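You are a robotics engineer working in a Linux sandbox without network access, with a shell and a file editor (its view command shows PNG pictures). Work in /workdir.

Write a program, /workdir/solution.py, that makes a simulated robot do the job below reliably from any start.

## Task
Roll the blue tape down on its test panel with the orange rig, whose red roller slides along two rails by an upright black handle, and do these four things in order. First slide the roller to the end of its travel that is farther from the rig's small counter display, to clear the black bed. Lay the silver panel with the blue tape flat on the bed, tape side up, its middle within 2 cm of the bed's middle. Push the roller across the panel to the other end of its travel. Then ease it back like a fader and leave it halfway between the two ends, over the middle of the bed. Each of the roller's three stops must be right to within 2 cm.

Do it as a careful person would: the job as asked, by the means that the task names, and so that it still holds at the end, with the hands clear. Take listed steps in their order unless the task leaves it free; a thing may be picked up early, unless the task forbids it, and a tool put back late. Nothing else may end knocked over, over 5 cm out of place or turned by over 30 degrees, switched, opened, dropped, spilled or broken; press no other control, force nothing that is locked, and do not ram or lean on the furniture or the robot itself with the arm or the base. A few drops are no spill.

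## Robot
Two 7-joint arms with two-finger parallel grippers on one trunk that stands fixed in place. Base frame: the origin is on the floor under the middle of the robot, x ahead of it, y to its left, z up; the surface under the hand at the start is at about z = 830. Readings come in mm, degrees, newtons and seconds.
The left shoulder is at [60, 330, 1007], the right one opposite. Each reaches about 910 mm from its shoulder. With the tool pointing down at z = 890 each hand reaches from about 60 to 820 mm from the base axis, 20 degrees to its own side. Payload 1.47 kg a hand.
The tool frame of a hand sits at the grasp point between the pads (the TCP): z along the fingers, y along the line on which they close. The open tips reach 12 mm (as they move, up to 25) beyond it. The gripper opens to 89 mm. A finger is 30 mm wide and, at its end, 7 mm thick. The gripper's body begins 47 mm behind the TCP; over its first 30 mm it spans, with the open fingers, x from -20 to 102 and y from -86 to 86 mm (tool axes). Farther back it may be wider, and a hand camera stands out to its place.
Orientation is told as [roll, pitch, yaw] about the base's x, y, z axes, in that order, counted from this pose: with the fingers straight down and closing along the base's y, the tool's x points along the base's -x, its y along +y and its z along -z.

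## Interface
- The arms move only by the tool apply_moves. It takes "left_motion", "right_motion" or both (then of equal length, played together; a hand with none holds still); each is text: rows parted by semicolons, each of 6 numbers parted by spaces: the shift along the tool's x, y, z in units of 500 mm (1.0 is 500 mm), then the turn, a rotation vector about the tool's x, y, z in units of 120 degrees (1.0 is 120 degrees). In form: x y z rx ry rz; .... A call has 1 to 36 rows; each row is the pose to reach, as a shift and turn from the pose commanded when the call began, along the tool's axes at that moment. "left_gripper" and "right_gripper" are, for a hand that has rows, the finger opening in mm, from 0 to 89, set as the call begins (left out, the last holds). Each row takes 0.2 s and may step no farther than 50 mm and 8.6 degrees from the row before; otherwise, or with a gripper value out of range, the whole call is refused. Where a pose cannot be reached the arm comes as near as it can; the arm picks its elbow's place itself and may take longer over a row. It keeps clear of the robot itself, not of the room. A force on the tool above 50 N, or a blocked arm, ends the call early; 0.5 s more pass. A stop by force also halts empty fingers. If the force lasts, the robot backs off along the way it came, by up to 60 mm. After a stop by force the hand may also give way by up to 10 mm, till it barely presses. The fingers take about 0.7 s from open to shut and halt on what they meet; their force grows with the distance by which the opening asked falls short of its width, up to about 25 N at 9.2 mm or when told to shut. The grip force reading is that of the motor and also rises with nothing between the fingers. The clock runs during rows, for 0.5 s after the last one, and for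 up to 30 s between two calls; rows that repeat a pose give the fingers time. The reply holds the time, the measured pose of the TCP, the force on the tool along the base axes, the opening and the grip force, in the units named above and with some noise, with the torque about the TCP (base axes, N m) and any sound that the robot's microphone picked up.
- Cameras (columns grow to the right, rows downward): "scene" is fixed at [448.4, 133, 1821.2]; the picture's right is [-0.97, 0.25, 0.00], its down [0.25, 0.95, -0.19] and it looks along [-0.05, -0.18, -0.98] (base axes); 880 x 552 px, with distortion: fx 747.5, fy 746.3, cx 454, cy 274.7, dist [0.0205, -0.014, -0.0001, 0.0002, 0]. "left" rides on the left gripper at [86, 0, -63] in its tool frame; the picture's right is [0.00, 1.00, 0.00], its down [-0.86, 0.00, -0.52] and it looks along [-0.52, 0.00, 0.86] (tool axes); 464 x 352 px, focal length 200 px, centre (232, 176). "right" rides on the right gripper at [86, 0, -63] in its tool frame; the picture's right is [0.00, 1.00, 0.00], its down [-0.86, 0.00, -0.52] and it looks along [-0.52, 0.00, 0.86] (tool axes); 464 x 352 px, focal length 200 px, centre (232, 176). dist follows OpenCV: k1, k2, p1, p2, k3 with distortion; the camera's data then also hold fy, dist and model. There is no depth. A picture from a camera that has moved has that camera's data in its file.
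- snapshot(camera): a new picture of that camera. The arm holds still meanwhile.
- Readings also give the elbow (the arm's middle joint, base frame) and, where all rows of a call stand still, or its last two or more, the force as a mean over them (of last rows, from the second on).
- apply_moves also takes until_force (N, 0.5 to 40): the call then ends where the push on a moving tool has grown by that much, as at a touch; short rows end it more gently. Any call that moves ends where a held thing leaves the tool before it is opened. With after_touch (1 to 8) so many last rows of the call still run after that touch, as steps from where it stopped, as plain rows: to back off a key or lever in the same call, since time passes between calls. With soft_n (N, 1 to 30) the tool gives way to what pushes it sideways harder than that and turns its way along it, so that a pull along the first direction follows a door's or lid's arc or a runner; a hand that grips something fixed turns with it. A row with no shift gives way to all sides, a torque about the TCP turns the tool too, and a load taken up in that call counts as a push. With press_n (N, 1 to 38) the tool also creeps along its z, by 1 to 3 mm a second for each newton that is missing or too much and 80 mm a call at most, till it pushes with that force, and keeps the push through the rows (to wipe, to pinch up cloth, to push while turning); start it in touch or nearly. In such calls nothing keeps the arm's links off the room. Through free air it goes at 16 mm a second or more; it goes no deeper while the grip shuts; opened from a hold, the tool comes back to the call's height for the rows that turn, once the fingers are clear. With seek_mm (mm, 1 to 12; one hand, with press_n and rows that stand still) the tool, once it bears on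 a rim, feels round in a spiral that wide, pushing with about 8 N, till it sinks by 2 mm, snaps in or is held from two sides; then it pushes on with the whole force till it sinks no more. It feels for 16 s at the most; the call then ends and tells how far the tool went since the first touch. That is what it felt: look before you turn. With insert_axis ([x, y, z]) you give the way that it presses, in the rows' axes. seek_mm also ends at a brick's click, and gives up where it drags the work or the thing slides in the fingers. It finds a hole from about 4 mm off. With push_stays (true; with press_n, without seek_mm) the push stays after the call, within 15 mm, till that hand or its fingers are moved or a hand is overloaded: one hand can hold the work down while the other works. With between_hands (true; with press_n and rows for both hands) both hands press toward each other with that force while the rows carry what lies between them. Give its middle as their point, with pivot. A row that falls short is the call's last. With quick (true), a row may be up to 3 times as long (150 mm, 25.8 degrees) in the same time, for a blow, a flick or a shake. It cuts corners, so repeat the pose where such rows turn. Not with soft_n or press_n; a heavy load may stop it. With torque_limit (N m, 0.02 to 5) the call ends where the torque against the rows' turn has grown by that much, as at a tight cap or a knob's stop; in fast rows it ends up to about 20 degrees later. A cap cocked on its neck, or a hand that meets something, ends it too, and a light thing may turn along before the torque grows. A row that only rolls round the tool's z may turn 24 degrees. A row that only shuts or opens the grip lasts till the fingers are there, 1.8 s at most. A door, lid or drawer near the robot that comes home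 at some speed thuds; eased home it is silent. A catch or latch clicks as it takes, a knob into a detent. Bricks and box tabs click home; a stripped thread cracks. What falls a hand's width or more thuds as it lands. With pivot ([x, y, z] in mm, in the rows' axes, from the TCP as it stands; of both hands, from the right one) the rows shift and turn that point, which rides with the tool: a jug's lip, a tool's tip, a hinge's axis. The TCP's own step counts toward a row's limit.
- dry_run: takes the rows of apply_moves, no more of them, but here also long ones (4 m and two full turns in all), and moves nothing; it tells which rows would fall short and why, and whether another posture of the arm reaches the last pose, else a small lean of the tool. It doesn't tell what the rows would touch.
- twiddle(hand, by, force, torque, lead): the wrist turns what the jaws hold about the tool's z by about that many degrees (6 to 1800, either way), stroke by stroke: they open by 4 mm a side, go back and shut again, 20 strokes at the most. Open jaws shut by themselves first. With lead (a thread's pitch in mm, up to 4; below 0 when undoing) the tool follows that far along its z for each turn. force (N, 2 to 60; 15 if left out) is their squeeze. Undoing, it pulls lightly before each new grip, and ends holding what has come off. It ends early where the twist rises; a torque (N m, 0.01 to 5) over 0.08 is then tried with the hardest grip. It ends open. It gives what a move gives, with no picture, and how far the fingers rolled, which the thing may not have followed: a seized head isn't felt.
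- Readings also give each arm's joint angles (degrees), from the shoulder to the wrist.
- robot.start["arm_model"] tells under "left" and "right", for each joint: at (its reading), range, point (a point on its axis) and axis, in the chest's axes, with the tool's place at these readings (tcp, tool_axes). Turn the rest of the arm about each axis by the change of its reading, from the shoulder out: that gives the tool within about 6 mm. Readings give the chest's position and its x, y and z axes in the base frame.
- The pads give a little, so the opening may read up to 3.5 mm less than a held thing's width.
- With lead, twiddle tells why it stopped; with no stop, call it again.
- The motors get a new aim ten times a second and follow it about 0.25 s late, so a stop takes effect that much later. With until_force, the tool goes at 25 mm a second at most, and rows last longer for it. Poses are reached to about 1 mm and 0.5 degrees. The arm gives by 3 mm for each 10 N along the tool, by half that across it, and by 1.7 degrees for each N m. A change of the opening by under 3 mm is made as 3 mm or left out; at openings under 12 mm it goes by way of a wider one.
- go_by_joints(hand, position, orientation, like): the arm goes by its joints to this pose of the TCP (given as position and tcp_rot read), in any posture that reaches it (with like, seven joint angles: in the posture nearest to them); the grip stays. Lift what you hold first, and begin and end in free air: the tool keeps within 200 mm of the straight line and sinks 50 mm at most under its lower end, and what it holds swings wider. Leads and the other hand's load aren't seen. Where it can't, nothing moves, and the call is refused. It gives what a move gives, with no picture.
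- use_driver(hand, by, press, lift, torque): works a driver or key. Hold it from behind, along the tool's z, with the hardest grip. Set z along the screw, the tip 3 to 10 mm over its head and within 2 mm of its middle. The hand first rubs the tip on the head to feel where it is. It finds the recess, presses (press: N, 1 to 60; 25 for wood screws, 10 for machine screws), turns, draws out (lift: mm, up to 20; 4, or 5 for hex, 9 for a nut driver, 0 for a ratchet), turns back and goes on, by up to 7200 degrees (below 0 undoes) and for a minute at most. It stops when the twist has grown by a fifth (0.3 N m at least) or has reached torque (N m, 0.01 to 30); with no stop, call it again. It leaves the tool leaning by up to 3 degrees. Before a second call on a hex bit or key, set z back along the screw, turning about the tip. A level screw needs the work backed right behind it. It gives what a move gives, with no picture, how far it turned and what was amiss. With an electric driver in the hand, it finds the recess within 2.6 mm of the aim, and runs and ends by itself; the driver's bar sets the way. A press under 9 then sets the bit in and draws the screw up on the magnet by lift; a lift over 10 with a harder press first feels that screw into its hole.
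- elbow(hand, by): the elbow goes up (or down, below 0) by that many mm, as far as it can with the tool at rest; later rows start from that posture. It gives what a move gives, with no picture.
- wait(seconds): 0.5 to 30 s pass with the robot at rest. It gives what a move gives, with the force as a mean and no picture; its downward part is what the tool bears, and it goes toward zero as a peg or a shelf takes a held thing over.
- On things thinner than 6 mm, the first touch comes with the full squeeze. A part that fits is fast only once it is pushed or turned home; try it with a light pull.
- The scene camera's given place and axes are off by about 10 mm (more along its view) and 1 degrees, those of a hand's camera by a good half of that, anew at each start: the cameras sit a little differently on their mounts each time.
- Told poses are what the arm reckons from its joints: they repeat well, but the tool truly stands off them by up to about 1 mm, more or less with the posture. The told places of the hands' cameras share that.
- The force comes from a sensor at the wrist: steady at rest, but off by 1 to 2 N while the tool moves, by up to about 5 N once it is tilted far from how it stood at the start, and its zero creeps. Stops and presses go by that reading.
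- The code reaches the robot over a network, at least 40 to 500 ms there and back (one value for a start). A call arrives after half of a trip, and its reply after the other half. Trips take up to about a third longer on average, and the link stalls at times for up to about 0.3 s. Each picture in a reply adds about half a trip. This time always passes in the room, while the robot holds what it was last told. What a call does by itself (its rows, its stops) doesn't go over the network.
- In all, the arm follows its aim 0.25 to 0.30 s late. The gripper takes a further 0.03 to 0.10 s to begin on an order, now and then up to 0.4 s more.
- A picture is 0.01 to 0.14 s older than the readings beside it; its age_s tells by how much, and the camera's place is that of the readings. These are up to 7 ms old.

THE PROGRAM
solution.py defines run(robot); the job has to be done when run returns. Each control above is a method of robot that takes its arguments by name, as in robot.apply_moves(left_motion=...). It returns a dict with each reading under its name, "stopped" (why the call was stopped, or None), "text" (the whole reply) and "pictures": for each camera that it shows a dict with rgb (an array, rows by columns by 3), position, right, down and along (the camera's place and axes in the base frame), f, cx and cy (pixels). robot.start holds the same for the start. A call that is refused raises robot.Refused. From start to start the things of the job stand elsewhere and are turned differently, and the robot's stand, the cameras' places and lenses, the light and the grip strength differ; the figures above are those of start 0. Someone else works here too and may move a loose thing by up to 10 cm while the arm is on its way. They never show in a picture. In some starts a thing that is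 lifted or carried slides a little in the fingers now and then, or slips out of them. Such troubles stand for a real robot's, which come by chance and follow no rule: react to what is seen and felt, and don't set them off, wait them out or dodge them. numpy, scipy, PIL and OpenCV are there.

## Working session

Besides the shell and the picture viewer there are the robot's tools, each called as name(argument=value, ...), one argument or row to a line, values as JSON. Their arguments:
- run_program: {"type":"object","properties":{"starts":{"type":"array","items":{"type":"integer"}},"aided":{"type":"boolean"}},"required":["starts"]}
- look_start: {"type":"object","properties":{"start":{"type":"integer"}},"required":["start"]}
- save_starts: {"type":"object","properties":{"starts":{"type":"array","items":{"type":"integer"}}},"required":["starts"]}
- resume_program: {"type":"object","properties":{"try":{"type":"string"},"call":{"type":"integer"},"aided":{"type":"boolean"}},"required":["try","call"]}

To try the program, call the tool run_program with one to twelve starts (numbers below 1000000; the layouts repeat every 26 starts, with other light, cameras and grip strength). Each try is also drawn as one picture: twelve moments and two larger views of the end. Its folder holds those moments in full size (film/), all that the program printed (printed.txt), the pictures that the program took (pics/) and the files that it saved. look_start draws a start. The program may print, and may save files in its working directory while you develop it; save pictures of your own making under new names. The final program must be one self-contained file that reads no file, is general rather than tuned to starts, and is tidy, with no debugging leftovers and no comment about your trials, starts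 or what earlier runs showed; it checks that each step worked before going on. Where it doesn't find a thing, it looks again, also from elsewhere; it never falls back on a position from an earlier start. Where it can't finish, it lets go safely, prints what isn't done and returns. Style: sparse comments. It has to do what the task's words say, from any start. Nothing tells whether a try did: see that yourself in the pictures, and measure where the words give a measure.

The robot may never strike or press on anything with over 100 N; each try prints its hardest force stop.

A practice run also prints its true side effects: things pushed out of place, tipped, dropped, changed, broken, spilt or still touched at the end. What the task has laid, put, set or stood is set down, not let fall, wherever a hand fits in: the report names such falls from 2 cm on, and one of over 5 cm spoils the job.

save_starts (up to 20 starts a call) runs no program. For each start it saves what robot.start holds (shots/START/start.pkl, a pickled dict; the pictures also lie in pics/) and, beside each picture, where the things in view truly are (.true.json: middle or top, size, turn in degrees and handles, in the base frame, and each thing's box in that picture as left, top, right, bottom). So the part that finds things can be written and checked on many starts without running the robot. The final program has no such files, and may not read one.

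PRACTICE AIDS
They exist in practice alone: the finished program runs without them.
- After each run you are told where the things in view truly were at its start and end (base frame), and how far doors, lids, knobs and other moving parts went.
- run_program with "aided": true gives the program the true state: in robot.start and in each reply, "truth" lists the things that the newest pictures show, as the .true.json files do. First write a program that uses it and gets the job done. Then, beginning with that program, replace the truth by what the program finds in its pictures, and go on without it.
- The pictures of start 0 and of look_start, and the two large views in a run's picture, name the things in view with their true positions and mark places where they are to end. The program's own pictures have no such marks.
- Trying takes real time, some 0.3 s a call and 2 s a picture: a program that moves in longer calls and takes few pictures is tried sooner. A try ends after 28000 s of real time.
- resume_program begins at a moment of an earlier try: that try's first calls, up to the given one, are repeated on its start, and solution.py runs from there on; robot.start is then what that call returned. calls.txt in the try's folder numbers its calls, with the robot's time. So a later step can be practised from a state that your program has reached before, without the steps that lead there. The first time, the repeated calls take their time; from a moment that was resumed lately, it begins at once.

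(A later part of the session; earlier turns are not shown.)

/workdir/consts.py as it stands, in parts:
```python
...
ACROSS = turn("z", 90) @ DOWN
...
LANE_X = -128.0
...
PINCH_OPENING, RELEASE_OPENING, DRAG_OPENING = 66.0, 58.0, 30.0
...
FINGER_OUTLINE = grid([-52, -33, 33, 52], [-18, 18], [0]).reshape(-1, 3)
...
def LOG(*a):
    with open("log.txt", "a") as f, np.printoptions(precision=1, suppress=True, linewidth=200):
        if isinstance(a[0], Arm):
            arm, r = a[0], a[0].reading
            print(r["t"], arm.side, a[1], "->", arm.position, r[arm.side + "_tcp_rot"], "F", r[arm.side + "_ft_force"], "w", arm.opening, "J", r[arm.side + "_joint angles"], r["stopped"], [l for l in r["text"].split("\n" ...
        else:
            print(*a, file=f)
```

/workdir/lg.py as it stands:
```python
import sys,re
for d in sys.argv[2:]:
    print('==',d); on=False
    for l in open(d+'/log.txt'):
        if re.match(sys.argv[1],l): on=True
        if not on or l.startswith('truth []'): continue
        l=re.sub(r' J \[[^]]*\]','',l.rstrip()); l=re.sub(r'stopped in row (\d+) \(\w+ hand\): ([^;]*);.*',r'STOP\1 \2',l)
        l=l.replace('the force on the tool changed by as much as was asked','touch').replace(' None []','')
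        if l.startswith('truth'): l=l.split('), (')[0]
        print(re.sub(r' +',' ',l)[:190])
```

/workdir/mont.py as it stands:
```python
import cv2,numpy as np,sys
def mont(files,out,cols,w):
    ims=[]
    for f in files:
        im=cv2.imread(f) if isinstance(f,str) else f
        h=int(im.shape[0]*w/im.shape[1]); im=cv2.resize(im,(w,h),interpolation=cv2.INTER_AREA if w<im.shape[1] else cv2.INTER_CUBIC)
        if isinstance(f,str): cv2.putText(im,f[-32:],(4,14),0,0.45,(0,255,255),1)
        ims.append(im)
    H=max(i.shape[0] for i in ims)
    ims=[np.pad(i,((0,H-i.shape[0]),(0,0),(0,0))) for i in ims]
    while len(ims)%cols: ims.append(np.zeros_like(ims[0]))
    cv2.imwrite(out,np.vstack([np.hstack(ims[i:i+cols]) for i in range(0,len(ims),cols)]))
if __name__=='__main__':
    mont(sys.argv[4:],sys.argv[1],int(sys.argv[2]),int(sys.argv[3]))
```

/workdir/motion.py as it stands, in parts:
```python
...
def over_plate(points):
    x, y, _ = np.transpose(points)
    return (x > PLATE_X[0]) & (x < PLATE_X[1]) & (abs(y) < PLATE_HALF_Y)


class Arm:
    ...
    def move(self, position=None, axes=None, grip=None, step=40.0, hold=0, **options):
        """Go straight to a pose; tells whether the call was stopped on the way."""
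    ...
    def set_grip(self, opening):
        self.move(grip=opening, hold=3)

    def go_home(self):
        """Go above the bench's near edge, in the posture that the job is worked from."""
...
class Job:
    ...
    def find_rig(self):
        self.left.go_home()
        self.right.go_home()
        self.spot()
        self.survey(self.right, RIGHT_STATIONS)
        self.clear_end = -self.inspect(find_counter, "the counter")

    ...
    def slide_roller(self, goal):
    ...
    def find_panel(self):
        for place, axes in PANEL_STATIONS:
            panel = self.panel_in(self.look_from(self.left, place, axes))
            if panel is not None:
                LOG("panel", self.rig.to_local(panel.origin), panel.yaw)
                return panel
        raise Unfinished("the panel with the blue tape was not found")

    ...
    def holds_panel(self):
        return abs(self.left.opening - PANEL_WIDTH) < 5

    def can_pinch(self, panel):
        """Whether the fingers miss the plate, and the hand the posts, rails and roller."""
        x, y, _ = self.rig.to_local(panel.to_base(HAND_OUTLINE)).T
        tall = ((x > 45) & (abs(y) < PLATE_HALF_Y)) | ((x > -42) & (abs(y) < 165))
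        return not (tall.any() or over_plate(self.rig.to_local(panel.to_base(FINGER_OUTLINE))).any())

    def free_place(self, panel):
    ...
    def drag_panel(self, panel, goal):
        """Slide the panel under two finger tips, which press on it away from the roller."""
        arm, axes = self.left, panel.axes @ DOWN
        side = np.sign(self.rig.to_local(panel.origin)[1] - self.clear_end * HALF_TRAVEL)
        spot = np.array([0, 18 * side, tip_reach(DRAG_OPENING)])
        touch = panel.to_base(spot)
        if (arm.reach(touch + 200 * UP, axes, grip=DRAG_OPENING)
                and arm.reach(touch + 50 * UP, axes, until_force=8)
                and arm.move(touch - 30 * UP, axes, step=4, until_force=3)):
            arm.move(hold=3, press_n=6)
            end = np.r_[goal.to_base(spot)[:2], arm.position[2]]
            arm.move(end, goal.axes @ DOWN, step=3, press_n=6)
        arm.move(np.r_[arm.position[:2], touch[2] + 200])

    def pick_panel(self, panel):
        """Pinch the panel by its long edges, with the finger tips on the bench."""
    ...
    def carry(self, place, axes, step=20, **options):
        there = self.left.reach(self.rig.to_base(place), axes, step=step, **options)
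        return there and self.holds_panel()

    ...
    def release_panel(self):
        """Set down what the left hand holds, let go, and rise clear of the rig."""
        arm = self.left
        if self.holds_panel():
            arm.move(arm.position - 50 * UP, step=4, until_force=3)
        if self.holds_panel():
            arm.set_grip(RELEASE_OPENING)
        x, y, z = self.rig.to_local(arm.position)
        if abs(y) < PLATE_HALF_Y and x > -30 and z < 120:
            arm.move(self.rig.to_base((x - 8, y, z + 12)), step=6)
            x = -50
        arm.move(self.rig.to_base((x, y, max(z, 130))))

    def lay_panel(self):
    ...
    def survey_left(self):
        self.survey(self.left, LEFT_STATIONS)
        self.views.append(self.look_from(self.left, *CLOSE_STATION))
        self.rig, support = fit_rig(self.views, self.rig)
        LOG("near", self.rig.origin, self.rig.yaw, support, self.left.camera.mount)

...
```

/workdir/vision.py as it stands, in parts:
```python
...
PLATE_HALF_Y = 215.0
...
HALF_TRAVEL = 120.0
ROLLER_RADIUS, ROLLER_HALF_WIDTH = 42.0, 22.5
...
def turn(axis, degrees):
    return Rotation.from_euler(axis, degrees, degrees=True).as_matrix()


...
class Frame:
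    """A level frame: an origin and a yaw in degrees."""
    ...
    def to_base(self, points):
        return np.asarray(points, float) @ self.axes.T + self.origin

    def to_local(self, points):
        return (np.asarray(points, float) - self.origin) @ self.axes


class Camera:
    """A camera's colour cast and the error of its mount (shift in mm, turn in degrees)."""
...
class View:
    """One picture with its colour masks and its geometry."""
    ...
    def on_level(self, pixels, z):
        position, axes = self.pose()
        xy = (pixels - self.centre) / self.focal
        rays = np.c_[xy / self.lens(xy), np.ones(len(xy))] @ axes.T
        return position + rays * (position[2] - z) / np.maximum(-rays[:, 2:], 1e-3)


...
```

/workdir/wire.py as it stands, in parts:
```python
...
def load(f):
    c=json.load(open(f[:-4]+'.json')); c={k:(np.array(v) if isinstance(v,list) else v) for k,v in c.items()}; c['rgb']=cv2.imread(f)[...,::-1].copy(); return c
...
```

```bash
cd /workdir; python3 - <<'E'
s=open('motion.py').read()
s=s.replace('''        if self.holds_panel():
            arm.set_grip(RELEASE_OPENING)
''','''        if arm.opening < RELEASE_OPENING - 3:
            arm.set_grip(RELEASE_OPENING)
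''')
s=s.replace('''        tall = ((x > 45) & (abs(y) < PLATE_HALF_Y)) | ((x > -42) & (abs(y) < 165))
        return not (tall.any() or over_plate(self.rig.to_local(panel.to_base(FINGER_OUTLINE))).any())
''','''        rails = (x > 45) & (abs(y) < PLATE_HALF_Y)
        roller = (x > -42) & (abs(y - self.clear_end * HALF_TRAVEL) < ROLLER_RADIUS + 5)
        plate = over_plate(self.rig.to_local(panel.to_base(FINGER_OUTLINE)))
        return not (rails.any() or roller.any() or plate.any())
''')
s=s.replace('''            arm.move(hold=3, press_n=6)
''','''            arm.move(hold=3, press_n=8)
''').replace('step=3, press_n=6','step=5, press_n=8')
open('motion.py','w').write(s)
E
cat > harness_drop.py <<'E'


# ---- practice only: put the panel in an awkward place first
CASES = {(-96,299):("drop",-56,0,0), (-84,312):("drag",62,281,0), (-94,299):("drag",20,280,0), (-81,344):("drag",-86,170,0),
         (-115,382):("drop",-25,22,8), (-89,348):("drop",-48,-15,-10), (-114,338):("drop",-70,0,15), (-19,308):("drag",75,330,30),
         (-165,385):("drag",-150,420,-35), (-79,319):("drop",-100,0,25), (-36,349):("drag",60,440,10), (-97,430):("drag",-100,525,0)}
def run(robot):
    job = Job(robot)
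    try:
        job.find_rig(); job.slide_roller(120); job.right.go_home(); job.survey_left()
        p = job.find_panel(); q = job.rig.to_local(p.origin)[:2]
        how, x, y, yaw = CASES[min(CASES, key=lambda s: np.linalg.norm(q - s))]
        if how == "drag":
            if y < 250:
                job.drag_panel(p, Frame(job.rig.to_base((x - 5, q[1], -22)), 0)); p = job.find_panel()
            for _ in range(2):
                job.drag_panel(p, Frame(job.rig.to_base((x, y, -22)), yaw)); p = job.find_panel()
        else:
            for _ in range(3):
                if job.pick_panel(p): break
                job.release_panel(); p = job.find_panel()
            a = job.rig.to_local(job.left.position); up = job.rig.axes @ ACROSS; t = turn("z", yaw) @ up
            (job.carry(a + (0, 0, 10), None) and job.carry((LANE_X, a[1] + 15, a[2] + 10), None) and job.carry((LANE_X, y, a[2] + 10), up)
             and job.carry((LANE_X, y, 33), t) and job.carry((x, y, 33), t))
            job.left.set_grip(66); job.left.move(job.left.position + (-10, 0, 10)); job.release_panel()
        LOG("DROPPED", how, x, y, yaw)
        job.lay_panel()
    except Unfinished as r:
        print("Not done:", r)
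E
cat vision.py consts.py motion.py harness_drop.py > solution.py; python3 -c "import solution"
```

```text
(no output)
```

run_program(
  starts=[0,1,5,7,8,10,11,12,13,14,15,16],
  aided=true,
)

```text
start 0: the program ran to its end; ended at 143 s after 74 calls; force stops 0; side effects: none; picture: runs/013_start0/film.png
truly, at the start (base frame, mm): roll-down rig handle middle [593.0, -180.0, 947.0], slid to 170.0 (shut 0.0, open 240.0); taped test panel middle [434.0, 169.0, 831.0], turned -89.0 degrees; roll-down rig bed top [530.0, -130.0, 855.0], turned -90.0 degrees; roll-down rig fork middle [530.0, -180.0, 937.0], slid to -0.0 (shut 0.0, open 12.0); roll-down rig roller middle [530.0, -180.0, 897.0], turned to -0.0 degrees (shut 0.0, open 360.0)
truly, at the end (base frame, mm): roll-down rig handle middle [593.0, -10.0, 947.0], slid to -0.0 (shut 0.0, open 240.0); taped test panel middle [531.0, -131.0, 856.0], turned -89.0 degrees; roll-down rig bed top [530.0, -130.0, 855.0], turned -90.0 degrees; roll-down rig fork middle [530.0, -10.0, 937.0], slid to -0.0 (shut 0.0, open 12.0); roll-down rig roller middle [530.0, -10.0, 897.0], turned to -0.0 degrees (shut 0.0, open 360.0)
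truly, parts that move: roll-down rig handle slides from 0 (shut) to 240 (open) mm: 170 at the start, -0 to 170.3 on the way, -0 at the end; roll-down rig fork slides from 0 (shut) to 12 (open) mm: -0 at the start, -0 to -0 on the way, -0 at the end; roll-down rig roller turns from 0 (shut) to 360 (open) degrees: -0 at the start, -0 to -0 on the way, -0 at the end; second goods-in bench drawer slides from 0 (shut) to 360 (open) mm: 0 at the start, 0 to 0 on the way, 0 at the end; first goods-in bench drawer slides from 0 (shut) to 360 (open) mm: 0 at the start, 0 to 0 on the way, 0 at the end

start 1: the program ran to its end; ended at 163 s after 83 calls; force stops 0; side effects: none; picture: runs/013_start1/film.png
truly, at the start (base frame, mm): roll-down rig handle middle [543.0, -130.0, 947.0], slid to 170.0 (shut 0.0, open 240.0); taped test panel middle [396.0, 232.0, 831.0], turned -89.0 degrees; roll-down rig bed top [480.0, -80.0, 855.0], turned -90.0 degrees; roll-down rig fork middle [480.0, -130.0, 937.0], slid to -0.0 (shut 0.0, open 12.0); roll-down rig roller middle [480.0, -130.0, 897.0], turned to -0.0 degrees (shut 0.0, open 360.0)
truly, at the end (base frame, mm): roll-down rig handle middle [543.0, 40.0, 947.0], slid to -0.0 (shut 0.0, open 240.0); taped test panel middle [479.0, -82.0, 856.0], turned -90.0 degrees; roll-down rig bed top [480.0, -80.0, 855.0], turned -90.0 degrees; roll-down rig fork middle [480.0, 40.0, 937.0], slid to -0.0 (shut 0.0, open 12.0); roll-down rig roller middle [480.0, 40.0, 897.0], turned to -0.0 degrees (shut 0.0, open 360.0)
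truly, parts that move: roll-down rig handle slides from 0 (shut) to 240 (open) mm: 170 at the start, -0 to 170 on the way, -0 at the end; roll-down rig fork slides from 0 (shut) to 12 (open) mm: -0 at the start, -0 to -0 on the way, -0 at the end; roll-down rig roller turns from 0 (shut) to 360 (open) degrees: -0 at the start, -0 to -0 on the way, -0 at the end; second goods-in bench drawer slides from 0 (shut) to 360 (open) mm: 0 at the start, 0 to 0 on the way, 0 at the end; first goods-in bench drawer slides from 0 (shut) to 360 (open) mm: 0 at the start, 0 to 0 on the way, 0 at the end

start 5: the program ran to its end; ended at 159 s after 74 calls; force stops 0; side effects: none; picture: runs/013_start5/film.png
truly, at the start (base frame, mm): roll-down rig handle middle [593.0, -230.0, 947.0], slid to 170.0 (shut 0.0, open 240.0); taped test panel middle [436.0, 119.0, 831.0], turned -89.0 degrees; roll-down rig bed top [530.0, -180.0, 855.0], turned -90.0 degrees; roll-down rig fork middle [530.0, -230.0, 937.0], slid to -0.0 (shut 0.0, open 12.0); roll-down rig roller middle [530.0, -230.0, 897.0], turned to -0.0 degrees (shut 0.0, open 360.0)
truly, at the end (base frame, mm): roll-down rig handle middle [593.0, -60.0, 947.0], slid to -0.0 (shut 0.0, open 240.0); taped test panel middle [530.0, -178.0, 856.0], turned -90.0 degrees; roll-down rig bed top [530.0, -180.0, 855.0], turned -90.0 degrees; roll-down rig fork middle [530.0, -60.0, 937.0], slid to -0.0 (shut 0.0, open 12.0); roll-down rig roller middle [530.0, -60.0, 897.0], turned to -0.0 degrees (shut 0.0, open 360.0)
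truly, parts that move: roll-down rig handle slides from 0 (shut) to 240 (open) mm: 170 at the start, -0 to 170 on the way, -0 at the end; roll-down rig fork slides from 0 (shut) to 12 (open) mm: -0 at the start, -0 to -0 on the way, -0 at the end; roll-down rig roller turns from 0 (shut) to 360 (open) degrees: -0 at the start, -0 to -0 on the way, -0 at the end; bench vice jaw slides from 0 (shut) to 80 (open) mm: 0 at the start, 0 to 0 on the way, 0 at the end; bench vice screw bar turns from 0 (shut) to 200 (open) degrees: 0 at the start, 0 to 0 on the way, 0 at the end; second goods-in bench drawer slides from 0 (shut) to 360 (open) mm: 0 at the start, 0 to 0 on the way, 0 at the end

start 7: the program ran to its end; ended at 170 s after 82 calls; force stops 0; side effects: none; picture: runs/013_start7/film.png
truly, at the start (base frame, mm): roll-down rig handle middle [543.0, -180.0, 947.0], slid to 170.0 (shut 0.0, open 240.0); taped test panel middle [399.0, 214.0, 831.0], turned -89.0 degrees; roll-down rig bed top [480.0, -130.0, 855.0], turned -90.0 degrees; roll-down rig fork middle [480.0, -180.0, 937.0], slid to -0.0 (shut 0.0, open 12.0); roll-down rig roller middle [480.0, -180.0, 897.0], turned to -0.0 degrees (shut 0.0, open 360.0)
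truly, at the end (base frame, mm): roll-down rig handle middle [543.0, -10.0, 947.0], slid to -0.0 (shut 0.0, open 240.0); taped test panel middle [479.0, -131.0, 856.0], turned -90.0 degrees; roll-down rig bed top [480.0, -130.0, 855.0], turned -90.0 degrees; roll-down rig fork middle [480.0, -10.0, 937.0], slid to -0.0 (shut 0.0, open 12.0); roll-down rig roller middle [480.0, -10.0, 897.0], turned to -0.0 degrees (shut 0.0, open 360.0)
truly, parts that move: roll-down rig handle slides from 0 (shut) to 240 (open) mm: 170 at the start, -0 to 170 on the way, -0 at the end; roll-down rig fork slides from 0 (shut) to 12 (open) mm: -0 at the start, -0 to -0 on the way, -0 at the end; roll-down rig roller turns from 0 (shut) to 360 (open) degrees: -0 at the start, -0 to -0 on the way, -0 at the end; second goods-in bench drawer slides from 0 (shut) to 360 (open) mm: 0 at the start, 0 to 0 on the way, 0 at the end; first goods-in bench drawer slides from 0 (shut) to 360 (open) mm: 0 at the start, 0 to 0 on the way, 0 at the end

start 8: the program ran to its end; ended at 89 s after 53 calls; force stops 0; side effects: none; picture: runs/013_start8/film.png
truly, at the start (base frame, mm): roll-down rig handle middle [593.0, -180.0, 947.0], slid to 170.0 (shut 0.0, open 240.0); taped test panel middle [415.0, 252.0, 831.0], turned -89.0 degrees; roll-down rig bed top [530.0, -130.0, 855.0], turned -90.0 degrees; roll-down rig fork middle [530.0, -180.0, 937.0], slid to -0.0 (shut 0.0, open 12.0); roll-down rig roller middle [530.0, -180.0, 897.0], turned to -0.0 degrees (shut 0.0, open 360.0)
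truly, at the end (base frame, mm): roll-down rig handle middle [593.0, -10.0, 947.0], slid to -0.0 (shut 0.0, open 240.0); taped test panel middle [527.0, -129.0, 856.0], turned -88.0 degrees; roll-down rig bed top [530.0, -130.0, 855.0], turned -90.0 degrees; roll-down rig fork middle [530.0, -10.0, 937.0], slid to -0.0 (shut 0.0, open 12.0); roll-down rig roller middle [530.0, -10.0, 897.0], turned to -0.0 degrees (shut 0.0, open 360.0)
truly, parts that move: roll-down rig handle slides from 0 (shut) to 240 (open) mm: 170 at the start, 0 to 170 on the way, -0 at the end; roll-down rig fork slides from 0 (shut) to 12 (open) mm: -0 at the start, -0 to -0 on the way, -0 at the end; roll-down rig roller turns from 0 (shut) to 360 (open) degrees: -0 at the start, -0 to -0 on the way, -0 at the end; bench vice jaw slides from 0 (shut) to 80 (open) mm: 0 at the start, 0 to 0 on the way, 0 at the end; second goods-in bench drawer slides from 0 (shut) to 360 (open) mm: 0 at the start, 0 to 0 on the way, 0 at the end; first goods-in bench drawer slides from 0 (shut) to 360 (open) mm: 0 at the start, 0 to 0 on the way, 0 at the end; bench vice screw bar turns from 0 (shut) to 200 (open) degrees: 0 at the start, 0 to 0 on the way, 0 at the end

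start 10: the program ran to its end; ended at 97 s after 53 calls; force stops 0; side effects: none; picture: runs/013_start10/film.png
truly, at the start (base frame, mm): roll-down rig handle middle [543.0, -180.0, 947.0], slid to 170.0 (shut 0.0, open 240.0); taped test panel middle [391.0, 218.0, 831.0], turned -89.0 degrees; roll-down rig bed top [480.0, -130.0, 855.0], turned -90.0 degrees; roll-down rig fork middle [480.0, -180.0, 937.0], slid to -0.0 (shut 0.0, open 12.0); roll-down rig roller middle [480.0, -180.0, 897.0], turned to -0.0 degrees (shut 0.0, open 360.0)
truly, at the end (base frame, mm): roll-down rig handle middle [543.0, -10.0, 947.0], slid to -0.0 (shut 0.0, open 240.0); taped test panel middle [476.0, -135.0, 856.0], turned -90.0 degrees; roll-down rig bed top [480.0, -130.0, 855.0], turned -90.0 degrees; roll-down rig fork middle [480.0, -10.0, 937.0], slid to -0.0 (shut 0.0, open 12.0); roll-down rig roller middle [480.0, -10.0, 897.0], turned to -0.0 degrees (shut 0.0, open 360.0)
truly, parts that move: roll-down rig handle slides from 0 (shut) to 240 (open) mm: 170 at the start, -0 to 170 on the way, -0 at the end; roll-down rig fork slides from 0 (shut) to 12 (open) mm: -0 at the start, -0 to -0 on the way, -0 at the end; roll-down rig roller turns from 0 (shut) to 360 (open) degrees: -0 at the start, -0 to -0 on the way, -0 at the end; bench vice jaw slides from 0 (shut) to 80 (open) mm: 0 at the start, 0 to 0 on the way, 0 at the end; bench vice screw bar turns from 0 (shut) to 200 (open) degrees: 0 at the start, 0 to 0 on the way, 0 at the end

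start 11: the program ran to its end; ended at 132 s after 81 calls; force stops 0; side effects: none; picture: runs/013_start11/film.png
truly, at the start (base frame, mm): roll-down rig handle middle [543.0, -130.0, 947.0], slid to 170.0 (shut 0.0, open 240.0); taped test panel middle [366.0, 258.0, 831.0], turned -89.0 degrees; roll-down rig bed top [480.0, -80.0, 855.0], turned -90.0 degrees; roll-down rig fork middle [480.0, -130.0, 937.0], slid to -0.0 (shut 0.0, open 12.0); roll-down rig roller middle [480.0, -130.0, 897.0], turned to -0.0 degrees (shut 0.0, open 360.0)
truly, at the end (base frame, mm): roll-down rig handle middle [543.0, 40.0, 947.0], slid to -0.0 (shut 0.0, open 240.0); taped test panel middle [480.0, -83.0, 856.0], turned -90.0 degrees; roll-down rig bed top [480.0, -80.0, 855.0], turned -90.0 degrees; roll-down rig fork middle [480.0, 40.0, 937.0], slid to -0.0 (shut 0.0, open 12.0); roll-down rig roller middle [480.0, 40.0, 897.0], turned to -0.0 degrees (shut 0.0, open 360.0)
truly, parts that move: roll-down rig handle slides from 0 (shut) to 240 (open) mm: 170 at the start, -0 to 170.2 on the way, -0 at the end; roll-down rig fork slides from 0 (shut) to 12 (open) mm: -0 at the start, -0 to -0 on the way, -0 at the end; roll-down rig roller turns from 0 (shut) to 360 (open) degrees: -0 at the start, -0 to -0 on the way, -0 at the end; second goods-in bench drawer slides from 0 (shut) to 360 (open) mm: 0 at the start, 0 to 0 on the way, 0 at the end; bench vice jaw slides from 0 (shut) to 80 (open) mm: 0 at the start, 0 to 0 on the way, 0 at the end; bench vice screw bar turns from 0 (shut) to 200 (open) degrees: 0 at the start, 0 to 0 on the way, 0 at the end

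start 12: the program ran to its end; ended at 147 s after 85 calls; force stops 0; side effects: none; picture: runs/013_start12/film.png
truly, at the start (base frame, mm): roll-down rig handle middle [593.0, -130.0, 947.0], slid to 170.0 (shut 0.0, open 240.0); taped test panel middle [511.0, 228.0, 831.0], turned -89.0 degrees; roll-down rig bed top [530.0, -80.0, 855.0], turned -90.0 degrees; roll-down rig fork middle [530.0, -130.0, 937.0], slid to -0.0 (shut 0.0, open 12.0); roll-down rig roller middle [530.0, -130.0, 897.0], turned to -0.0 degrees (shut 0.0, open 360.0)
truly, at the end (base frame, mm): roll-down rig handle middle [593.0, 40.0, 947.0], slid to -0.0 (shut 0.0, open 240.0); taped test panel middle [529.0, -81.0, 856.0], turned -90.0 degrees; roll-down rig bed top [530.0, -80.0, 855.0], turned -90.0 degrees; roll-down rig fork middle [530.0, 40.0, 937.0], slid to -0.0 (shut 0.0, open 12.0); roll-down rig roller middle [530.0, 40.0, 897.0], turned to -0.0 degrees (shut 0.0, open 360.0)
truly, parts that move: roll-down rig handle slides from 0 (shut) to 240 (open) mm: 170 at the start, -0 to 171.1 on the way, -0 at the end; roll-down rig fork slides from 0 (shut) to 12 (open) mm: -0 at the start, -0 to -0 on the way, -0 at the end; roll-down rig roller turns from 0 (shut) to 360 (open) degrees: -0 at the start, -0 to -0 on the way, -0 at the end; second goods-in bench drawer slides from 0 (shut) to 360 (open) mm: 0 at the start, 0 to 0 on the way, 0 at the end; first goods-in bench drawer slides from 0 (shut) to 360 (open) mm: 0 at the start, 0 to 0 on the way, 0 at the end

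start 13: the program ran to its end; ended at 154 s after 81 calls; force stops 0; side effects: none; picture: runs/013_start13/film.png
truly, at the start (base frame, mm): roll-down rig handle middle [593.0, -180.0, 947.0], slid to 170.0 (shut 0.0, open 240.0); taped test panel middle [365.0, 255.0, 831.0], turned -89.0 degrees; roll-down rig bed top [530.0, -130.0, 855.0], turned -90.0 degrees; roll-down rig fork middle [530.0, -180.0, 937.0], slid to -0.0 (shut 0.0, open 12.0); roll-down rig roller middle [530.0, -180.0, 897.0], turned to -0.0 degrees (shut 0.0, open 360.0)
truly, at the end (base frame, mm): roll-down rig handle middle [593.0, -10.0, 947.0], slid to -0.0 (shut 0.0, open 240.0); taped test panel middle [528.0, -131.0, 856.0], turned -90.0 degrees; roll-down rig bed top [530.0, -130.0, 855.0], turned -90.0 degrees; roll-down rig fork middle [530.0, -10.0, 937.0], slid to -0.0 (shut 0.0, open 12.0); roll-down rig roller middle [530.0, -10.0, 897.0], turned to -0.0 degrees (shut 0.0, open 360.0)
truly, parts that move: roll-down rig handle slides from 0 (shut) to 240 (open) mm: 170 at the start, 0 to 171 on the way, -0 at the end; roll-down rig fork slides from 0 (shut) to 12 (open) mm: -0 at the start, -0 to -0 on the way, -0 at the end; roll-down rig roller turns from 0 (shut) to 360 (open) degrees: -0 at the start, -0 to -0 on the way, -0 at the end; second goods-in bench drawer slides from 0 (shut) to 360 (open) mm: 0 at the start, 0 to 0 on the way, 0 at the end; bench vice screw bar turns from 0 (shut) to 200 (open) degrees: 0 at the start, 0 to 0 on the way, 0 at the end; first goods-in bench drawer slides from 0 (shut) to 360 (open) mm: 0 at the start, 0 to 0 on the way, 0 at the end; bench vice jaw slides from 0 (shut) to 80 (open) mm: 0 at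 the start, 0 to 0 on the way, 0 at the end

start 14: the program ran to its end; ended at 96 s after 65 calls; force stops 0; side effects: none; picture: runs/013_start14/film.png
truly, at the start (base frame, mm): roll-down rig handle middle [543.0, -180.0, 947.0], slid to 170.0 (shut 0.0, open 240.0); taped test panel middle [401.0, 189.0, 831.0], turned -89.0 degrees; roll-down rig bed top [480.0, -130.0, 855.0], turned -90.0 degrees; roll-down rig fork middle [480.0, -180.0, 937.0], slid to -0.0 (shut 0.0, open 12.0); roll-down rig roller middle [480.0, -180.0, 897.0], turned to -0.0 degrees (shut 0.0, open 360.0)
truly, at the end (base frame, mm): roll-down rig handle middle [543.0, -10.0, 947.0], slid to -0.0 (shut 0.0, open 240.0); taped test panel middle [480.0, -130.0, 856.0], turned -90.0 degrees; roll-down rig bed top [480.0, -130.0, 855.0], turned -90.0 degrees; roll-down rig fork middle [480.0, -10.0, 937.0], slid to -0.0 (shut 0.0, open 12.0); roll-down rig roller middle [480.0, -10.0, 897.0], turned to -0.0 degrees (shut 0.0, open 360.0)
truly, parts that move: roll-down rig handle slides from 0 (shut) to 240 (open) mm: 170 at the start, -0 to 170 on the way, -0 at the end; roll-down rig fork slides from 0 (shut) to 12 (open) mm: -0 at the start, -0 to -0 on the way, -0 at the end; roll-down rig roller turns from 0 (shut) to 360 (open) degrees: -0 at the start, -0 to -0 on the way, -0 at the end; second goods-in bench drawer slides from 0 (shut) to 360 (open) mm: 0 at the start, 0 to 0 on the way, 0 at the end; first goods-in bench drawer slides from 0 (shut) to 360 (open) mm: 0 at the start, 0 to 0 on the way, 0 at the end; bench vice jaw slides from 0 (shut) to 80 (open) mm: 0 at the start, 0 to 0 on the way, 0 at the end; bench vice screw bar turns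 from 0 (shut) to 200 (open) degrees: 0 at the start, 0 to 0 on the way, 0 at the end

start 15: the program ran to its end; ended at 126 s after 73 calls; force stops 0; side effects: none; picture: runs/013_start15/film.png
truly, at the start (base frame, mm): roll-down rig handle middle [593.0, -180.0, 947.0], slid to 170.0 (shut 0.0, open 240.0); taped test panel middle [494.0, 219.0, 831.0], turned -89.0 degrees; roll-down rig bed top [530.0, -130.0, 855.0], turned -90.0 degrees; roll-down rig fork middle [530.0, -180.0, 937.0], slid to -0.0 (shut 0.0, open 12.0); roll-down rig roller middle [530.0, -180.0, 897.0], turned to -0.0 degrees (shut 0.0, open 360.0)
truly, at the end (base frame, mm): roll-down rig handle middle [593.0, -10.0, 947.0], slid to -0.0 (shut 0.0, open 240.0); taped test panel middle [529.0, -132.0, 856.0], turned -90.0 degrees; roll-down rig bed top [530.0, -130.0, 855.0], turned -90.0 degrees; roll-down rig fork middle [530.0, -10.0, 937.0], slid to -0.0 (shut 0.0, open 12.0); roll-down rig roller middle [530.0, -10.0, 897.0], turned to -0.0 degrees (shut 0.0, open 360.0)
truly, parts that move: roll-down rig handle slides from 0 (shut) to 240 (open) mm: 170 at the start, -0 to 170 on the way, -0 at the end; roll-down rig fork slides from 0 (shut) to 12 (open) mm: -0 at the start, -0 to -0 on the way, -0 at the end; roll-down rig roller turns from 0 (shut) to 360 (open) degrees: -0 at the start, -0 to -0 on the way, -0 at the end; second goods-in bench drawer slides from 0 (shut) to 360 (open) mm: 0 at the start, 0 to 0 on the way, 0 at the end; bench vice jaw slides from 0 (shut) to 80 (open) mm: 0 at the start, 0 to 0 on the way, 0 at the end; bench vice screw bar turns from 0 (shut) to 200 (open) degrees: 0 at the start, 0 to 0 on the way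, 0 at the end

start 16: the program ran to its end; ended at 128 s after 66 calls; force stops 0; side effects: none; picture: runs/013_start16/film.png
truly, at the start (base frame, mm): roll-down rig handle middle [543.0, -180.0, 947.0], slid to 170.0 (shut 0.0, open 240.0); taped test panel middle [383.0, 300.0, 831.0], turned -89.0 degrees; roll-down rig bed top [480.0, -130.0, 855.0], turned -90.0 degrees; roll-down rig fork middle [480.0, -180.0, 937.0], slid to -0.0 (shut 0.0, open 12.0); roll-down rig roller middle [480.0, -180.0, 897.0], turned to -0.0 degrees (shut 0.0, open 360.0)
truly, at the end (base frame, mm): roll-down rig handle middle [543.0, -10.0, 947.0], slid to -0.0 (shut 0.0, open 240.0); taped test panel middle [481.0, -131.0, 856.0], turned -90.0 degrees; roll-down rig bed top [480.0, -130.0, 855.0], turned -90.0 degrees; roll-down rig fork middle [480.0, -10.0, 937.0], slid to -0.0 (shut 0.0, open 12.0); roll-down rig roller middle [480.0, -10.0, 897.0], turned to -0.0 degrees (shut 0.0, open 360.0)
truly, parts that move: roll-down rig handle slides from 0 (shut) to 240 (open) mm: 170 at the start, -0 to 171.2 on the way, -0 at the end; roll-down rig fork slides from 0 (shut) to 12 (open) mm: -0 at the start, -0 to -0 on the way, -0 at the end; roll-down rig roller turns from 0 (shut) to 360 (open) degrees: -0 at the start, -0 to -0 on the way, -0 at the end; bench vice screw bar turns from 0 (shut) to 200 (open) degrees: 0 at the start, 0 to 0 on the way, 0 at the end; bench vice jaw slides from 0 (shut) to 80 (open) mm: 0 at the start, 0 to 0 on the way, 0 at the end
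```

```bash
cd /workdir; for s in 0 1 5 7 8 10 11 12 13 14 15 16; do python3 lg.py DROPPED runs/013_start$s | awk '/^==|^DROPPED/{printf "%s ", $0} /^truth/{t=$0} /^panel \[ ?-?[0-9.]+ +-?[0-9.]+ +(-22|3)\. *\]/{printf "\n   %s  %s", substr($0,1,34), t} /left the tool/{printf " SLIP"} END{print ""}'; done; echo; python3 - <<'E'
import re,glob
for f in sorted(glob.glob('/workdir/runs/013_*/log.txt')):
    m=0;L=''
    for l in open(f):
        g=re.search(r'left .* F \[([^\]]*)\]',l)
        if g:
            v=[float(x) for x in g.group(1).split(',')]; n=sum(x*x for x in v)**.5
            if n>m: m,L=n,l
    print(f[14:26],round(m,1))
E
```

```text
== runs/013_start0 DROPPED drag 20 280 0 
   panel [ 19.6 284. -22. ] 0.0113830  truth [([548.0, 153.0, 831.0], -90.0, 0)]
   panel [ -2.4 285.3 -22. ] 1.655820  truth [([526.0, 153.0, 831.0], -89.0, 0)]
   panel [ 2.2 -0.2 3. ] 1.0719029903  truth [([531.0, -131.0, 856.0], -89.0, 0)]
== runs/013_start1 DROPPED drag 62 281 0 
   panel [ 67.7 289.3 -22. ] 0.921388  truth [([545.0, 208.0, 831.0], -90.0, 0)]
   panel [ 67.3 334. -22. ] 0.8523638  truth [([545.0, 254.0, 831.0], -89.0, 0)]
   panel [ 0.7 -2. 3. ] 0.86672085523  truth [([479.0, -82.0, 856.0], -90.0, 0)]
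== runs/013_start5 DROPPED drag 20 280 0 
   panel [ 17.2 286.7 -22. ] -0.75285  truth [([546.0, 103.0, 831.0], -91.0, 0)]
   panel [ -4.1 285.3 -22. ] 0.038482  truth [([525.0, 103.0, 831.0], -90.0, 0)]
   panel [0.2 1.4 3. ] 0.168316245079  truth [([530.0, -178.0, 856.0], -90.0, 0)]
== runs/013_start7 DROPPED drag -86 170 0 
   panel [-85.6 173.4 -22. ] -0.02616  truth [([394.0, 43.0, 831.0], -90.0, 0)]
   panel [-140.3 173.2 -22. ] 1.93316  truth [([338.0, 42.0, 831.0], -89.0, 0)]
   panel [-0. -0.5 3. ] 0.51606029272  truth [([479.0, -131.0, 856.0], -90.0, 0)]
== runs/013_start8 DROPPED drop -25 22 8 
   panel [-23.6 21.8 3. ] 8.646188735  truth [([505.0, -109.0, 856.0], -81.0, 0)]
   panel [-1.7 1.7 3. ] 2.28627967834  truth [([527.0, -129.0, 856.0], -88.0, 0)]
== runs/013_start10 DROPPED drop -48 -15 -10 
   panel [-49.6 -15.4 3. ] -6.0180740  truth [([429.0, -147.0, 855.0], -96.0, 9)]
   panel [-1.5 -3.9 3. ] 1.0189028978  truth [([476.0, -135.0, 856.0], -90.0, 0)]
== runs/013_start11 DROPPED drop -70 0 15 
   panel [-90.5 -9.7 -22. ] -4.005264  truth [([389.0, -90.0, 831.0], -94.0, 0)]
   panel [-127.6 -10. -22. ] -4.78064  truth [([352.0, -90.0, 831.0], -95.0, 0)]
   panel [-0. -2.9 3. ] -0.3569946289  truth [([480.0, -83.0, 856.0], -90.0, 0)]
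== runs/013_start12 DROPPED drag 75 330 30 
   panel [ 73.4 329.2 -22. ] 26.23271  truth [([601.0, 249.0, 831.0], -64.0, 0)]
   panel [ 73.4 329.2 -22. ] 26.21966  truth [([601.0, 249.0, 831.0], -64.0, 0)]
   panel [-0.3 -0.6 3. ] 0.2636091709  truth [([529.0, -81.0, 856.0], -90.0, 0)]
== runs/013_start13 DROPPED drag -150 420 -35 
   panel [-147.4 415.3 -22. ] -12.555  truth [([382.0, 283.0, 831.0], -102.0, 0)] SLIP
   panel [-130.6 101.8 -22. ] -4.3401  truth [([399.0, -28.0, 831.0], -94.0, 0)]
   panel [-2.5 -1.8 3. ] -0.195587158  truth [([528.0, -131.0, 856.0], -90.0, 0)]
== runs/013_start14 DROPPED drop -100 0 25 
   panel [-126.5 335.6 -22. ] 1.31082  truth [([353.0, 203.0, 831.0], -89.0, 0)]
   panel [ 1.1 -1.5 3. ] -0.401626586  truth [([480.0, -130.0, 856.0], -90.0, 0)]
== runs/013_start15 DROPPED drag 60 440 10 
   panel [ 60.5 434.7 -22. ] 7.901152  truth [([591.0, 304.0, 831.0], -81.0, 0)]
   panel [-0.7 -2.6 3. ] -0.724769592  truth [([529.0, -132.0, 856.0], -90.0, 0)]
== runs/013_start16 DROPPED drag -100 525 0 
   panel [-100.1 520.7 -22. ] -0.1519  truth [([380.0, 391.0, 831.0], -89.0, 0)]
   panel [ 1.7 -1.2 3. ] -0.245147705  truth [([481.0, -131.0, 856.0], -90.0, 0)]

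013_start0/l 9.8
013_start1/l 8.8
013_start10/ 9.2
013_start11/ 9.6
013_start12/ 9.6
013_start13/ 8.8
013_start14/ 2.8
013_start15/ 9.6
013_start16/ 9.0
013_start5/l 10.1
013_start7/l 9.7
013_start8/l 8.7
```

```bash
cd /workdir; python3 lg.py near runs/013_start14 | awk '/^DROPPED/{exit} {print}' | head -50;  python3 lg.py DROPPED runs/013_start12 | head -24
```

```text
== runs/013_start14
near [ 479.7 -128.5 855. ] -0.12375244866427973 [97, 100, 100, 100, 92, 90, 44] [ 4.9 -3.4 -4.7 0.4 -0.6 0.4]
43.4 left [ 350. 1.7 1105. ] -> [ 350.8 2.4 1103.8] [0.2, 15.3, 89.8] F [0.3, 0.0, -0.3] w 88.9
truth [([401.0, 189.0, 831.0], -89.0, 0)]
panel [-78.6 322.1 -22. ] 0.7609478831291199
45.4 left [401.8 193.8 979.7] -> [401.2 193.9 981. ] [-0.1, -0.2, 90.5] F [0.1, -0.2, 0.2] w 65.9
truth [([401.0, 189.0, 831.0], -89.0, 0)]
panel [401.4 189.8 833. ] 1.21458101272583
50.8 left [401.4 189.8 864.7] -> [402.2 189.8 865.2] [-0.1, -0.3, 91.5] F [0.0, 0.0, 0.0] w 65.9
truth [([401.0, 189.0, 831.0], -89.0, 0)]
panel [400.9 188.9 833. ] 1.1606924533843994
51.9 left [400.9 188.9 856.7] -> [400.3 188.3 856.5] [0.1, 0.2, 91.0] F [0.2, 0.0, 0.0] w 65.9
53.4 left [400.9 188.9 843.7] -> [401.2 189.2 849.5] [0.0, 0.2, 91.1] F [-0.2, -0.2, 0.8] w 65.9 STOP4 touch
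truth [([401.0, 189.0, 831.0], -89.0, 0)]
55.1 left None -> [401.3 188.9 852.6] [0.0, 0.1, 91.1] F [0.3, 0.0, 0.4] w 50.0
56.1 left [401.3 188.9 862.6] -> [401. 189.5 863. ] [0.0, 0.1, 91.1] F [0.0, 0.0, -1.3] w 50.0
57.3 left [352.4 204. 862.6] -> [352.7 203.5 862.3] [-0.1, 0.1, 91.1] F [0.2, -0.1, 0.1] w 50.0
57.9 left [ 351.7 -128.3 862.6] -> [352.6 198.5 862.1] [0.0, 0.1, 91.1] F [0.2, -0.2, -0.1] w 0.7 STOP1 the held thing left the tool
59.9 left None -> [352.6 198.5 862.1] [0.0, 0.1, 91.1] F [0.1, -0.2, -0.1] w 65.9
60.7 left [342.6 198.5 872.1] -> [342.7 198.9 871.9] [-0.1, 0.1, 91.1] F [0.2, -0.2, -0.1] w 65.9
62.0 left [342.7 198.9 985. ] -> [342.1 199. 984.6] [-0.1, 0.1, 91.1] F [0.1, 0.0, -0.2] w 65.9
== runs/013_start12
DROPPED drag 75 330 30
93.8 left [ 397.4 50.1 1105. ] -> [ 397.8 48.8 1105.1] [0.3, 14.8, 90.6] F [-0.2, -1.0, 0.3] w 88.8
truth [([601.0, 249.0, 831.0], -64.0, 0)]
95.4 left [ 426.4 200.3 1105. ] -> [ 426.4 201. 1104.4] [-0.2, 10.2, 90.1] F [-0.5, -0.6, -0.4] w 88.8
truth [([601.0, 249.0, 831.0], -64.0, 0)]
panel [ 73.4 329.2 -22. ] 26.23271942138672
97.5 left [599.5 250.7 979.7] -> [599.9 251.6 980. ] [0.1, -0.3, 116.4] F [-0.5, -0.1, 0.5] w 66.0
truth [([601.0, 249.0, 831.0], -64.0, 0
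panel [600.1 249.5 833. ] 26.322147369384766
103.0 left [600.1 249.5 864.7] -> [599.7 249.3 863.9] [-0.1, 0.1, 116.3] F [-0.4, -0.1, 0.4] w 66.0
truth [([601.0, 249.0, 831.0], -64.0, 0
panel [601.1 249. 833. ] 26.1209716796875
104.1 left [601.1 249. 856.7] -> [601.3 249. 856.4] [-0.1, 0.1, 116.3] F [-0.1, -0.2, -0.1] w 66.0
105.6 left [601.1 249. 843.7] -> [601.5 248.9 850. ] [0.0, 0.1, 115.8] F [0.2, -0.1, 0.7] w 66.0 STOP4 touch
truth [([601.0, 249.0, 831.0], -64.0, 0
107.3 left [601.5 248.9 985. ] -> [602. 248.8 984.8] [-0.1, 0.1, 115.8] F [-0.6, 0.5, -0.4] w 66.0
109.6 left [ 397.4 50.1 1105. ] -> [ 397.8 49.8 1104.9] [0.0, 15.0, 90.5] F [0.1, -0.3, -0.3] w 88.8
truth [([601.0, 249.0, 831.0], -64.0, 0)]
112.0 left [ 426.4 200.3 1105. ] -> [ 426.5 199.9 1105.8] [0.3, 10.1, 90.3] F [-0.1, -0.2, -0.5] w 88.8
truth [([601.0, 249.0, 831.0], -64.0, 0)]
panel [ 73.4 329.2 -22. ] 26.219669342041016
114.8 left [599.4 250.7 979.7] -> [599.1 251.4 980.9] [0.0, -0.1, 116.2] F [0.4, 0.1, -0.4] w 66.0
truth [([601.0, 249.0, 831.0], -64.0, 0
```

```bash
cd /workdir; grep -n "10[5-7]\.[0-9]" runs/013_start12/calls.txt | cut -c1-120; ls runs/013_start12/pics | grep png | tr '\n' ' '; cat t2.py | head -30; cat wire.py | head -20
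```

```text
57:57 105.6 s apply_moves
58:58 105.8 s snapshot
59:59 107.3 s apply_moves
000_left.png 000_right.png 000_scene.png 005_right.png 007_right.png 009_right.png 010_right.png 022_right.png 027_left.png 029_left.png 032_left.png 034_left.png 046_left.png 048_left.png 060_left.png 062_left.png 064_left.png 066_left.png 069_left.png 072_left.png 075_left.png 079_left.png 081_left.png 083_left.png 086_left.png 089_left.png 095_left.png 107_left.png import glob,pickle,json,vision
from vision import *
from wire import load
from stats import starts
from mont import mont
np.set_printoptions(suppress=True,linewidth=200,precision=2)
TH={s:(st,th) for s,st,th in starts()}
def runviews(d):
    V={}
    for h in ['left','right']:
        fs=sorted(glob.glob(f'{d}/pics/*_{h}.png')); ps=[load(f) for f in fs]; c=Camera(ps[0]); V[h]=[View(c,p) for p in ps]
        for v,p in zip(V[h],ps): v.rgb=p['rgb']
    return V
if __name__=='__main__':
  for s in [4,17,11,108,121,135]:
    V=runviews(f'runs/008_start{s}'); th=TH[s][1]
    bed=np.array(th['roll-down rig bed']['top']);pn=np.array(th['taped test panel']['centre'])
    views=V['left'][:4]+V['right']
    rig,n=fit_rig(views,Frame(bed,0))
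    tp=[[np.r_[(f.origin-pn)[:2],f.yaw].round(1).tolist() for f in find_tapes(v,833)] for v in V['left'][4:]]
    sz=[cv2.minAreaRect(v.on_level(np.argwhere(v.blue[:250,150:320])[:,::-1]+(150,0),833)[:,:2].astype(np.float32))[1] for v in V['left'][4:]]
    edges=[bed_edges(v,rig,5) for v in views]; cams=[V['left'][0].camera,V['right'][0].camera]
    if s==121:
        ims=[]
        for v,(P,q,a) in zip(views,edges):
            im=cv2.resize(v.rgb[...,::-1].copy(),None,fx=2,fy=2,interpolation=cv2.INTER_CUBIC); m=((v.project(rig.to_base(P))-q)*a).sum(1)
            for qq,mm in zip(q,m): cv2.circle(im,tuple(((qq+.5)*2).astype(int)),2,(0,255,0) if abs(mm)<1 else (255,0,255),-1)
            ims.append(im)
        mont(ims[:4],'my/m1.png',2,928)
    def res(x):
import cv2,json,numpy as np,sys
def load(f):
    c=json.load(open(f[:-4]+'.json')); c={k:(np.array(v) if isinstance(v,list) else v) for k,v in c.items()}; c['rgb']=cv2.imread(f)[...,::-1].copy(); return c
def proj(c,P):
    d=np.asarray(P,float)-c['position']; z=d@c['along']; x=d@c['right']/z; y=d@c['down']/z
    if 'dist' in c:
        k1,k2,p1,p2,k3=c['dist']; r=x*x+y*y; g=1+k1*r+k2*r*r+k3*r**3
        x,y=x*g+2*p1*x*y+p2*(r+2*x*x),y*g+p1*(r+2*y*y)+2*p2*x*y
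    return np.stack([c['cx']+c['f']*x,c['cy']+c.get('fy',c['f'])*y],-1)
```

```bash
cd /workdir; cat > t3.py <<'E'
import sys,glob
from vision import *
from wire import load
d='runs/013_start12/pics/'
c=Camera(load(d+'000_left.png')); c.mount=np.array([-5,-.8,6.5,0,.1,-1.1])
ims=[]
for n in ['069','079','086','089']:
    p=load(d+n+'_left.png'); v=View(c,p)
    im=p['rgb'][...,::-1].copy(); m=im.copy(); m[v.blue]=(255,0,255); ims.append(np.vstack([im,m]))
    cnt,lab=cv2.connectedComponents(v.blue.astype(np.uint8))
    for l in range(1,cnt):
        if (lab==l).sum()>100: print(n,(lab==l).sum(),cv2.minAreaRect(v.on_level(np.argwhere(lab==l)[:,::-1],833)[:,:2].astype(np.float32)))
cv2.imwrite('my/m1.png',np.hstack(ims))
E
python3 t3.py; grep -n snapshot runs/013_start12/calls.txt | tr '\n' ' '; grep -A1 "^105.6" runs/013_start12/log.txt | cut -c1-50;  python3 lg.py DROPPED runs/013_start12 | sed -n 24,40p
```

```text
069 2398 ((600.1089477539062, 249.41412353515625), (23.19162368774414, 118.65355682373047), 26.558013916015625)
069 1601 ((9.864105224609375, 437.64862060546875), (67.46697998046875, 366.1748352050781), 71.3891372680664)
079 923 ((737.89208984375, -139.82150268554688), (70.6197280883789, 30.201683044433594), 73.83985900878906)
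079 118 ((617.6338500976562, 209.50717163085938), (23.179576873779297, 26.521827697753906), 25.54347038269043)
086 6183 ((601.2652587890625, 248.90589904785156), (24.024328231811523, 117.10206604003906), 26.172529220581055)
089 6380 ((601.61083984375, 248.19903564453125), (24.013139724731445, 115.65630340576172), 26.5565128326416)
4:4 6.8 s snapshot 6:6 9.9 s snapshot 8:8 11.0 s snapshot 9:9 11.2 s snapshot 17:17 32.6 s snapshot 21:21 38.3 s snapshot 23:23 41.7 s snapshot 25:25 43.5 s snapshot 27:27 45.5 s snapshot 35:35 69.0 s snapshot 37:37 70.7 s snapshot 45:45 90.7 s snapshot 47:47 92.3 s snapshot 49:49 93.9 s snapshot 51:51 95.6 s snapshot 53:53 97.7 s snapshot 55:55 103.1 s snapshot 58:58 105.8 s snapshot 61:61 109.7 s snapshot 63:63 112.2 s snapshot 65:65 115.0 s snapshot 67:67 121.3 s snapshot 70:70 123.9 s snapshot 75:75 134.0 s snapshot 85:85 147.0 s snapshot 105.6 left [601.1 249.  843.7] -> [601.5 248.9 850
truth [([601.0, 249.0, 831.0], -64.0, 0), ([605.0,
truth [([601.0, 249.0, 831.0], -64.0, 0
panel [600.3 249.8 833. ] 25.96034049987793
121.1 left [600.3 249.8 864.7] -> [600.8 249.9 864.5] [0.0, -0.1, 116.2] F [0.0, -0.2, 0.6] w 66.0
truth [([601.0, 249.0, 831.0], -64.0, 0
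panel [601.4 249. 833. ] 25.945344924926758
122.3 left [601.4 249. 856.7] -> [602.1 248.4 856.1] [-0.1, 0.1, 115.9] F [-0.5, -0.4, 0.4] w 66.0
123.8 left [601.4 249. 843.7] -> [601.7 249.7 849.7] [-0.1, 0.0, 115.9] F [-0.1, 0.0, 0.9] w 66.0 STOP4 touch
truth [([601.0, 249.0, 831.0], -64.0, 0
125.5 left None -> [601.7 249.2 852.8] [0.1, 0.1, 115.9] F [-1.1, -0.1, 2.4] w 49.9
126.8 left [601.7 249.2 862.8] -> [601. 249.6 861.5] [0.1, 0.0, 115.9] F [-0.3, 0.2, -1.4] w 49.9
129.7 left [397.9 262.8 862.8] -> [398.6 262.6 862.4] [0.1, 0.1, 115.9] F [-0.3, -0.1, -0.9] w 49.9
133.9 left [400.3 -79.9 862.8] -> [400.3 -80.3 862.6] [-0.2, -0.2, 90.4] F [0.1, 0.0, -1.3] w 49.9
truth [([400.0, -80.0, 841.0], -90.0, 0)]
held [-128.3 0.7 -12.3] 0.8458213806152344
135.3 left [400.3 -81. 887.9] -> [400.5 -81.2 888.1] [0.2, 0.2, 90.4] F [-0.2, 0.0, -1.6] w 49.9
137.0 left [493.3 -80.3 887.9] -> [492.8 -80.6 888.1] [0.0, -0.1, 90.4] F [-0.1, -0.1, -1.3] w 49.9
138.4 left [508.4 -80.2 890.8] -> [509.5 -78.6 890.6] [-12.5, -0.2, 90.6] F [0.0, -0.5, -1.2] w 49.9
```

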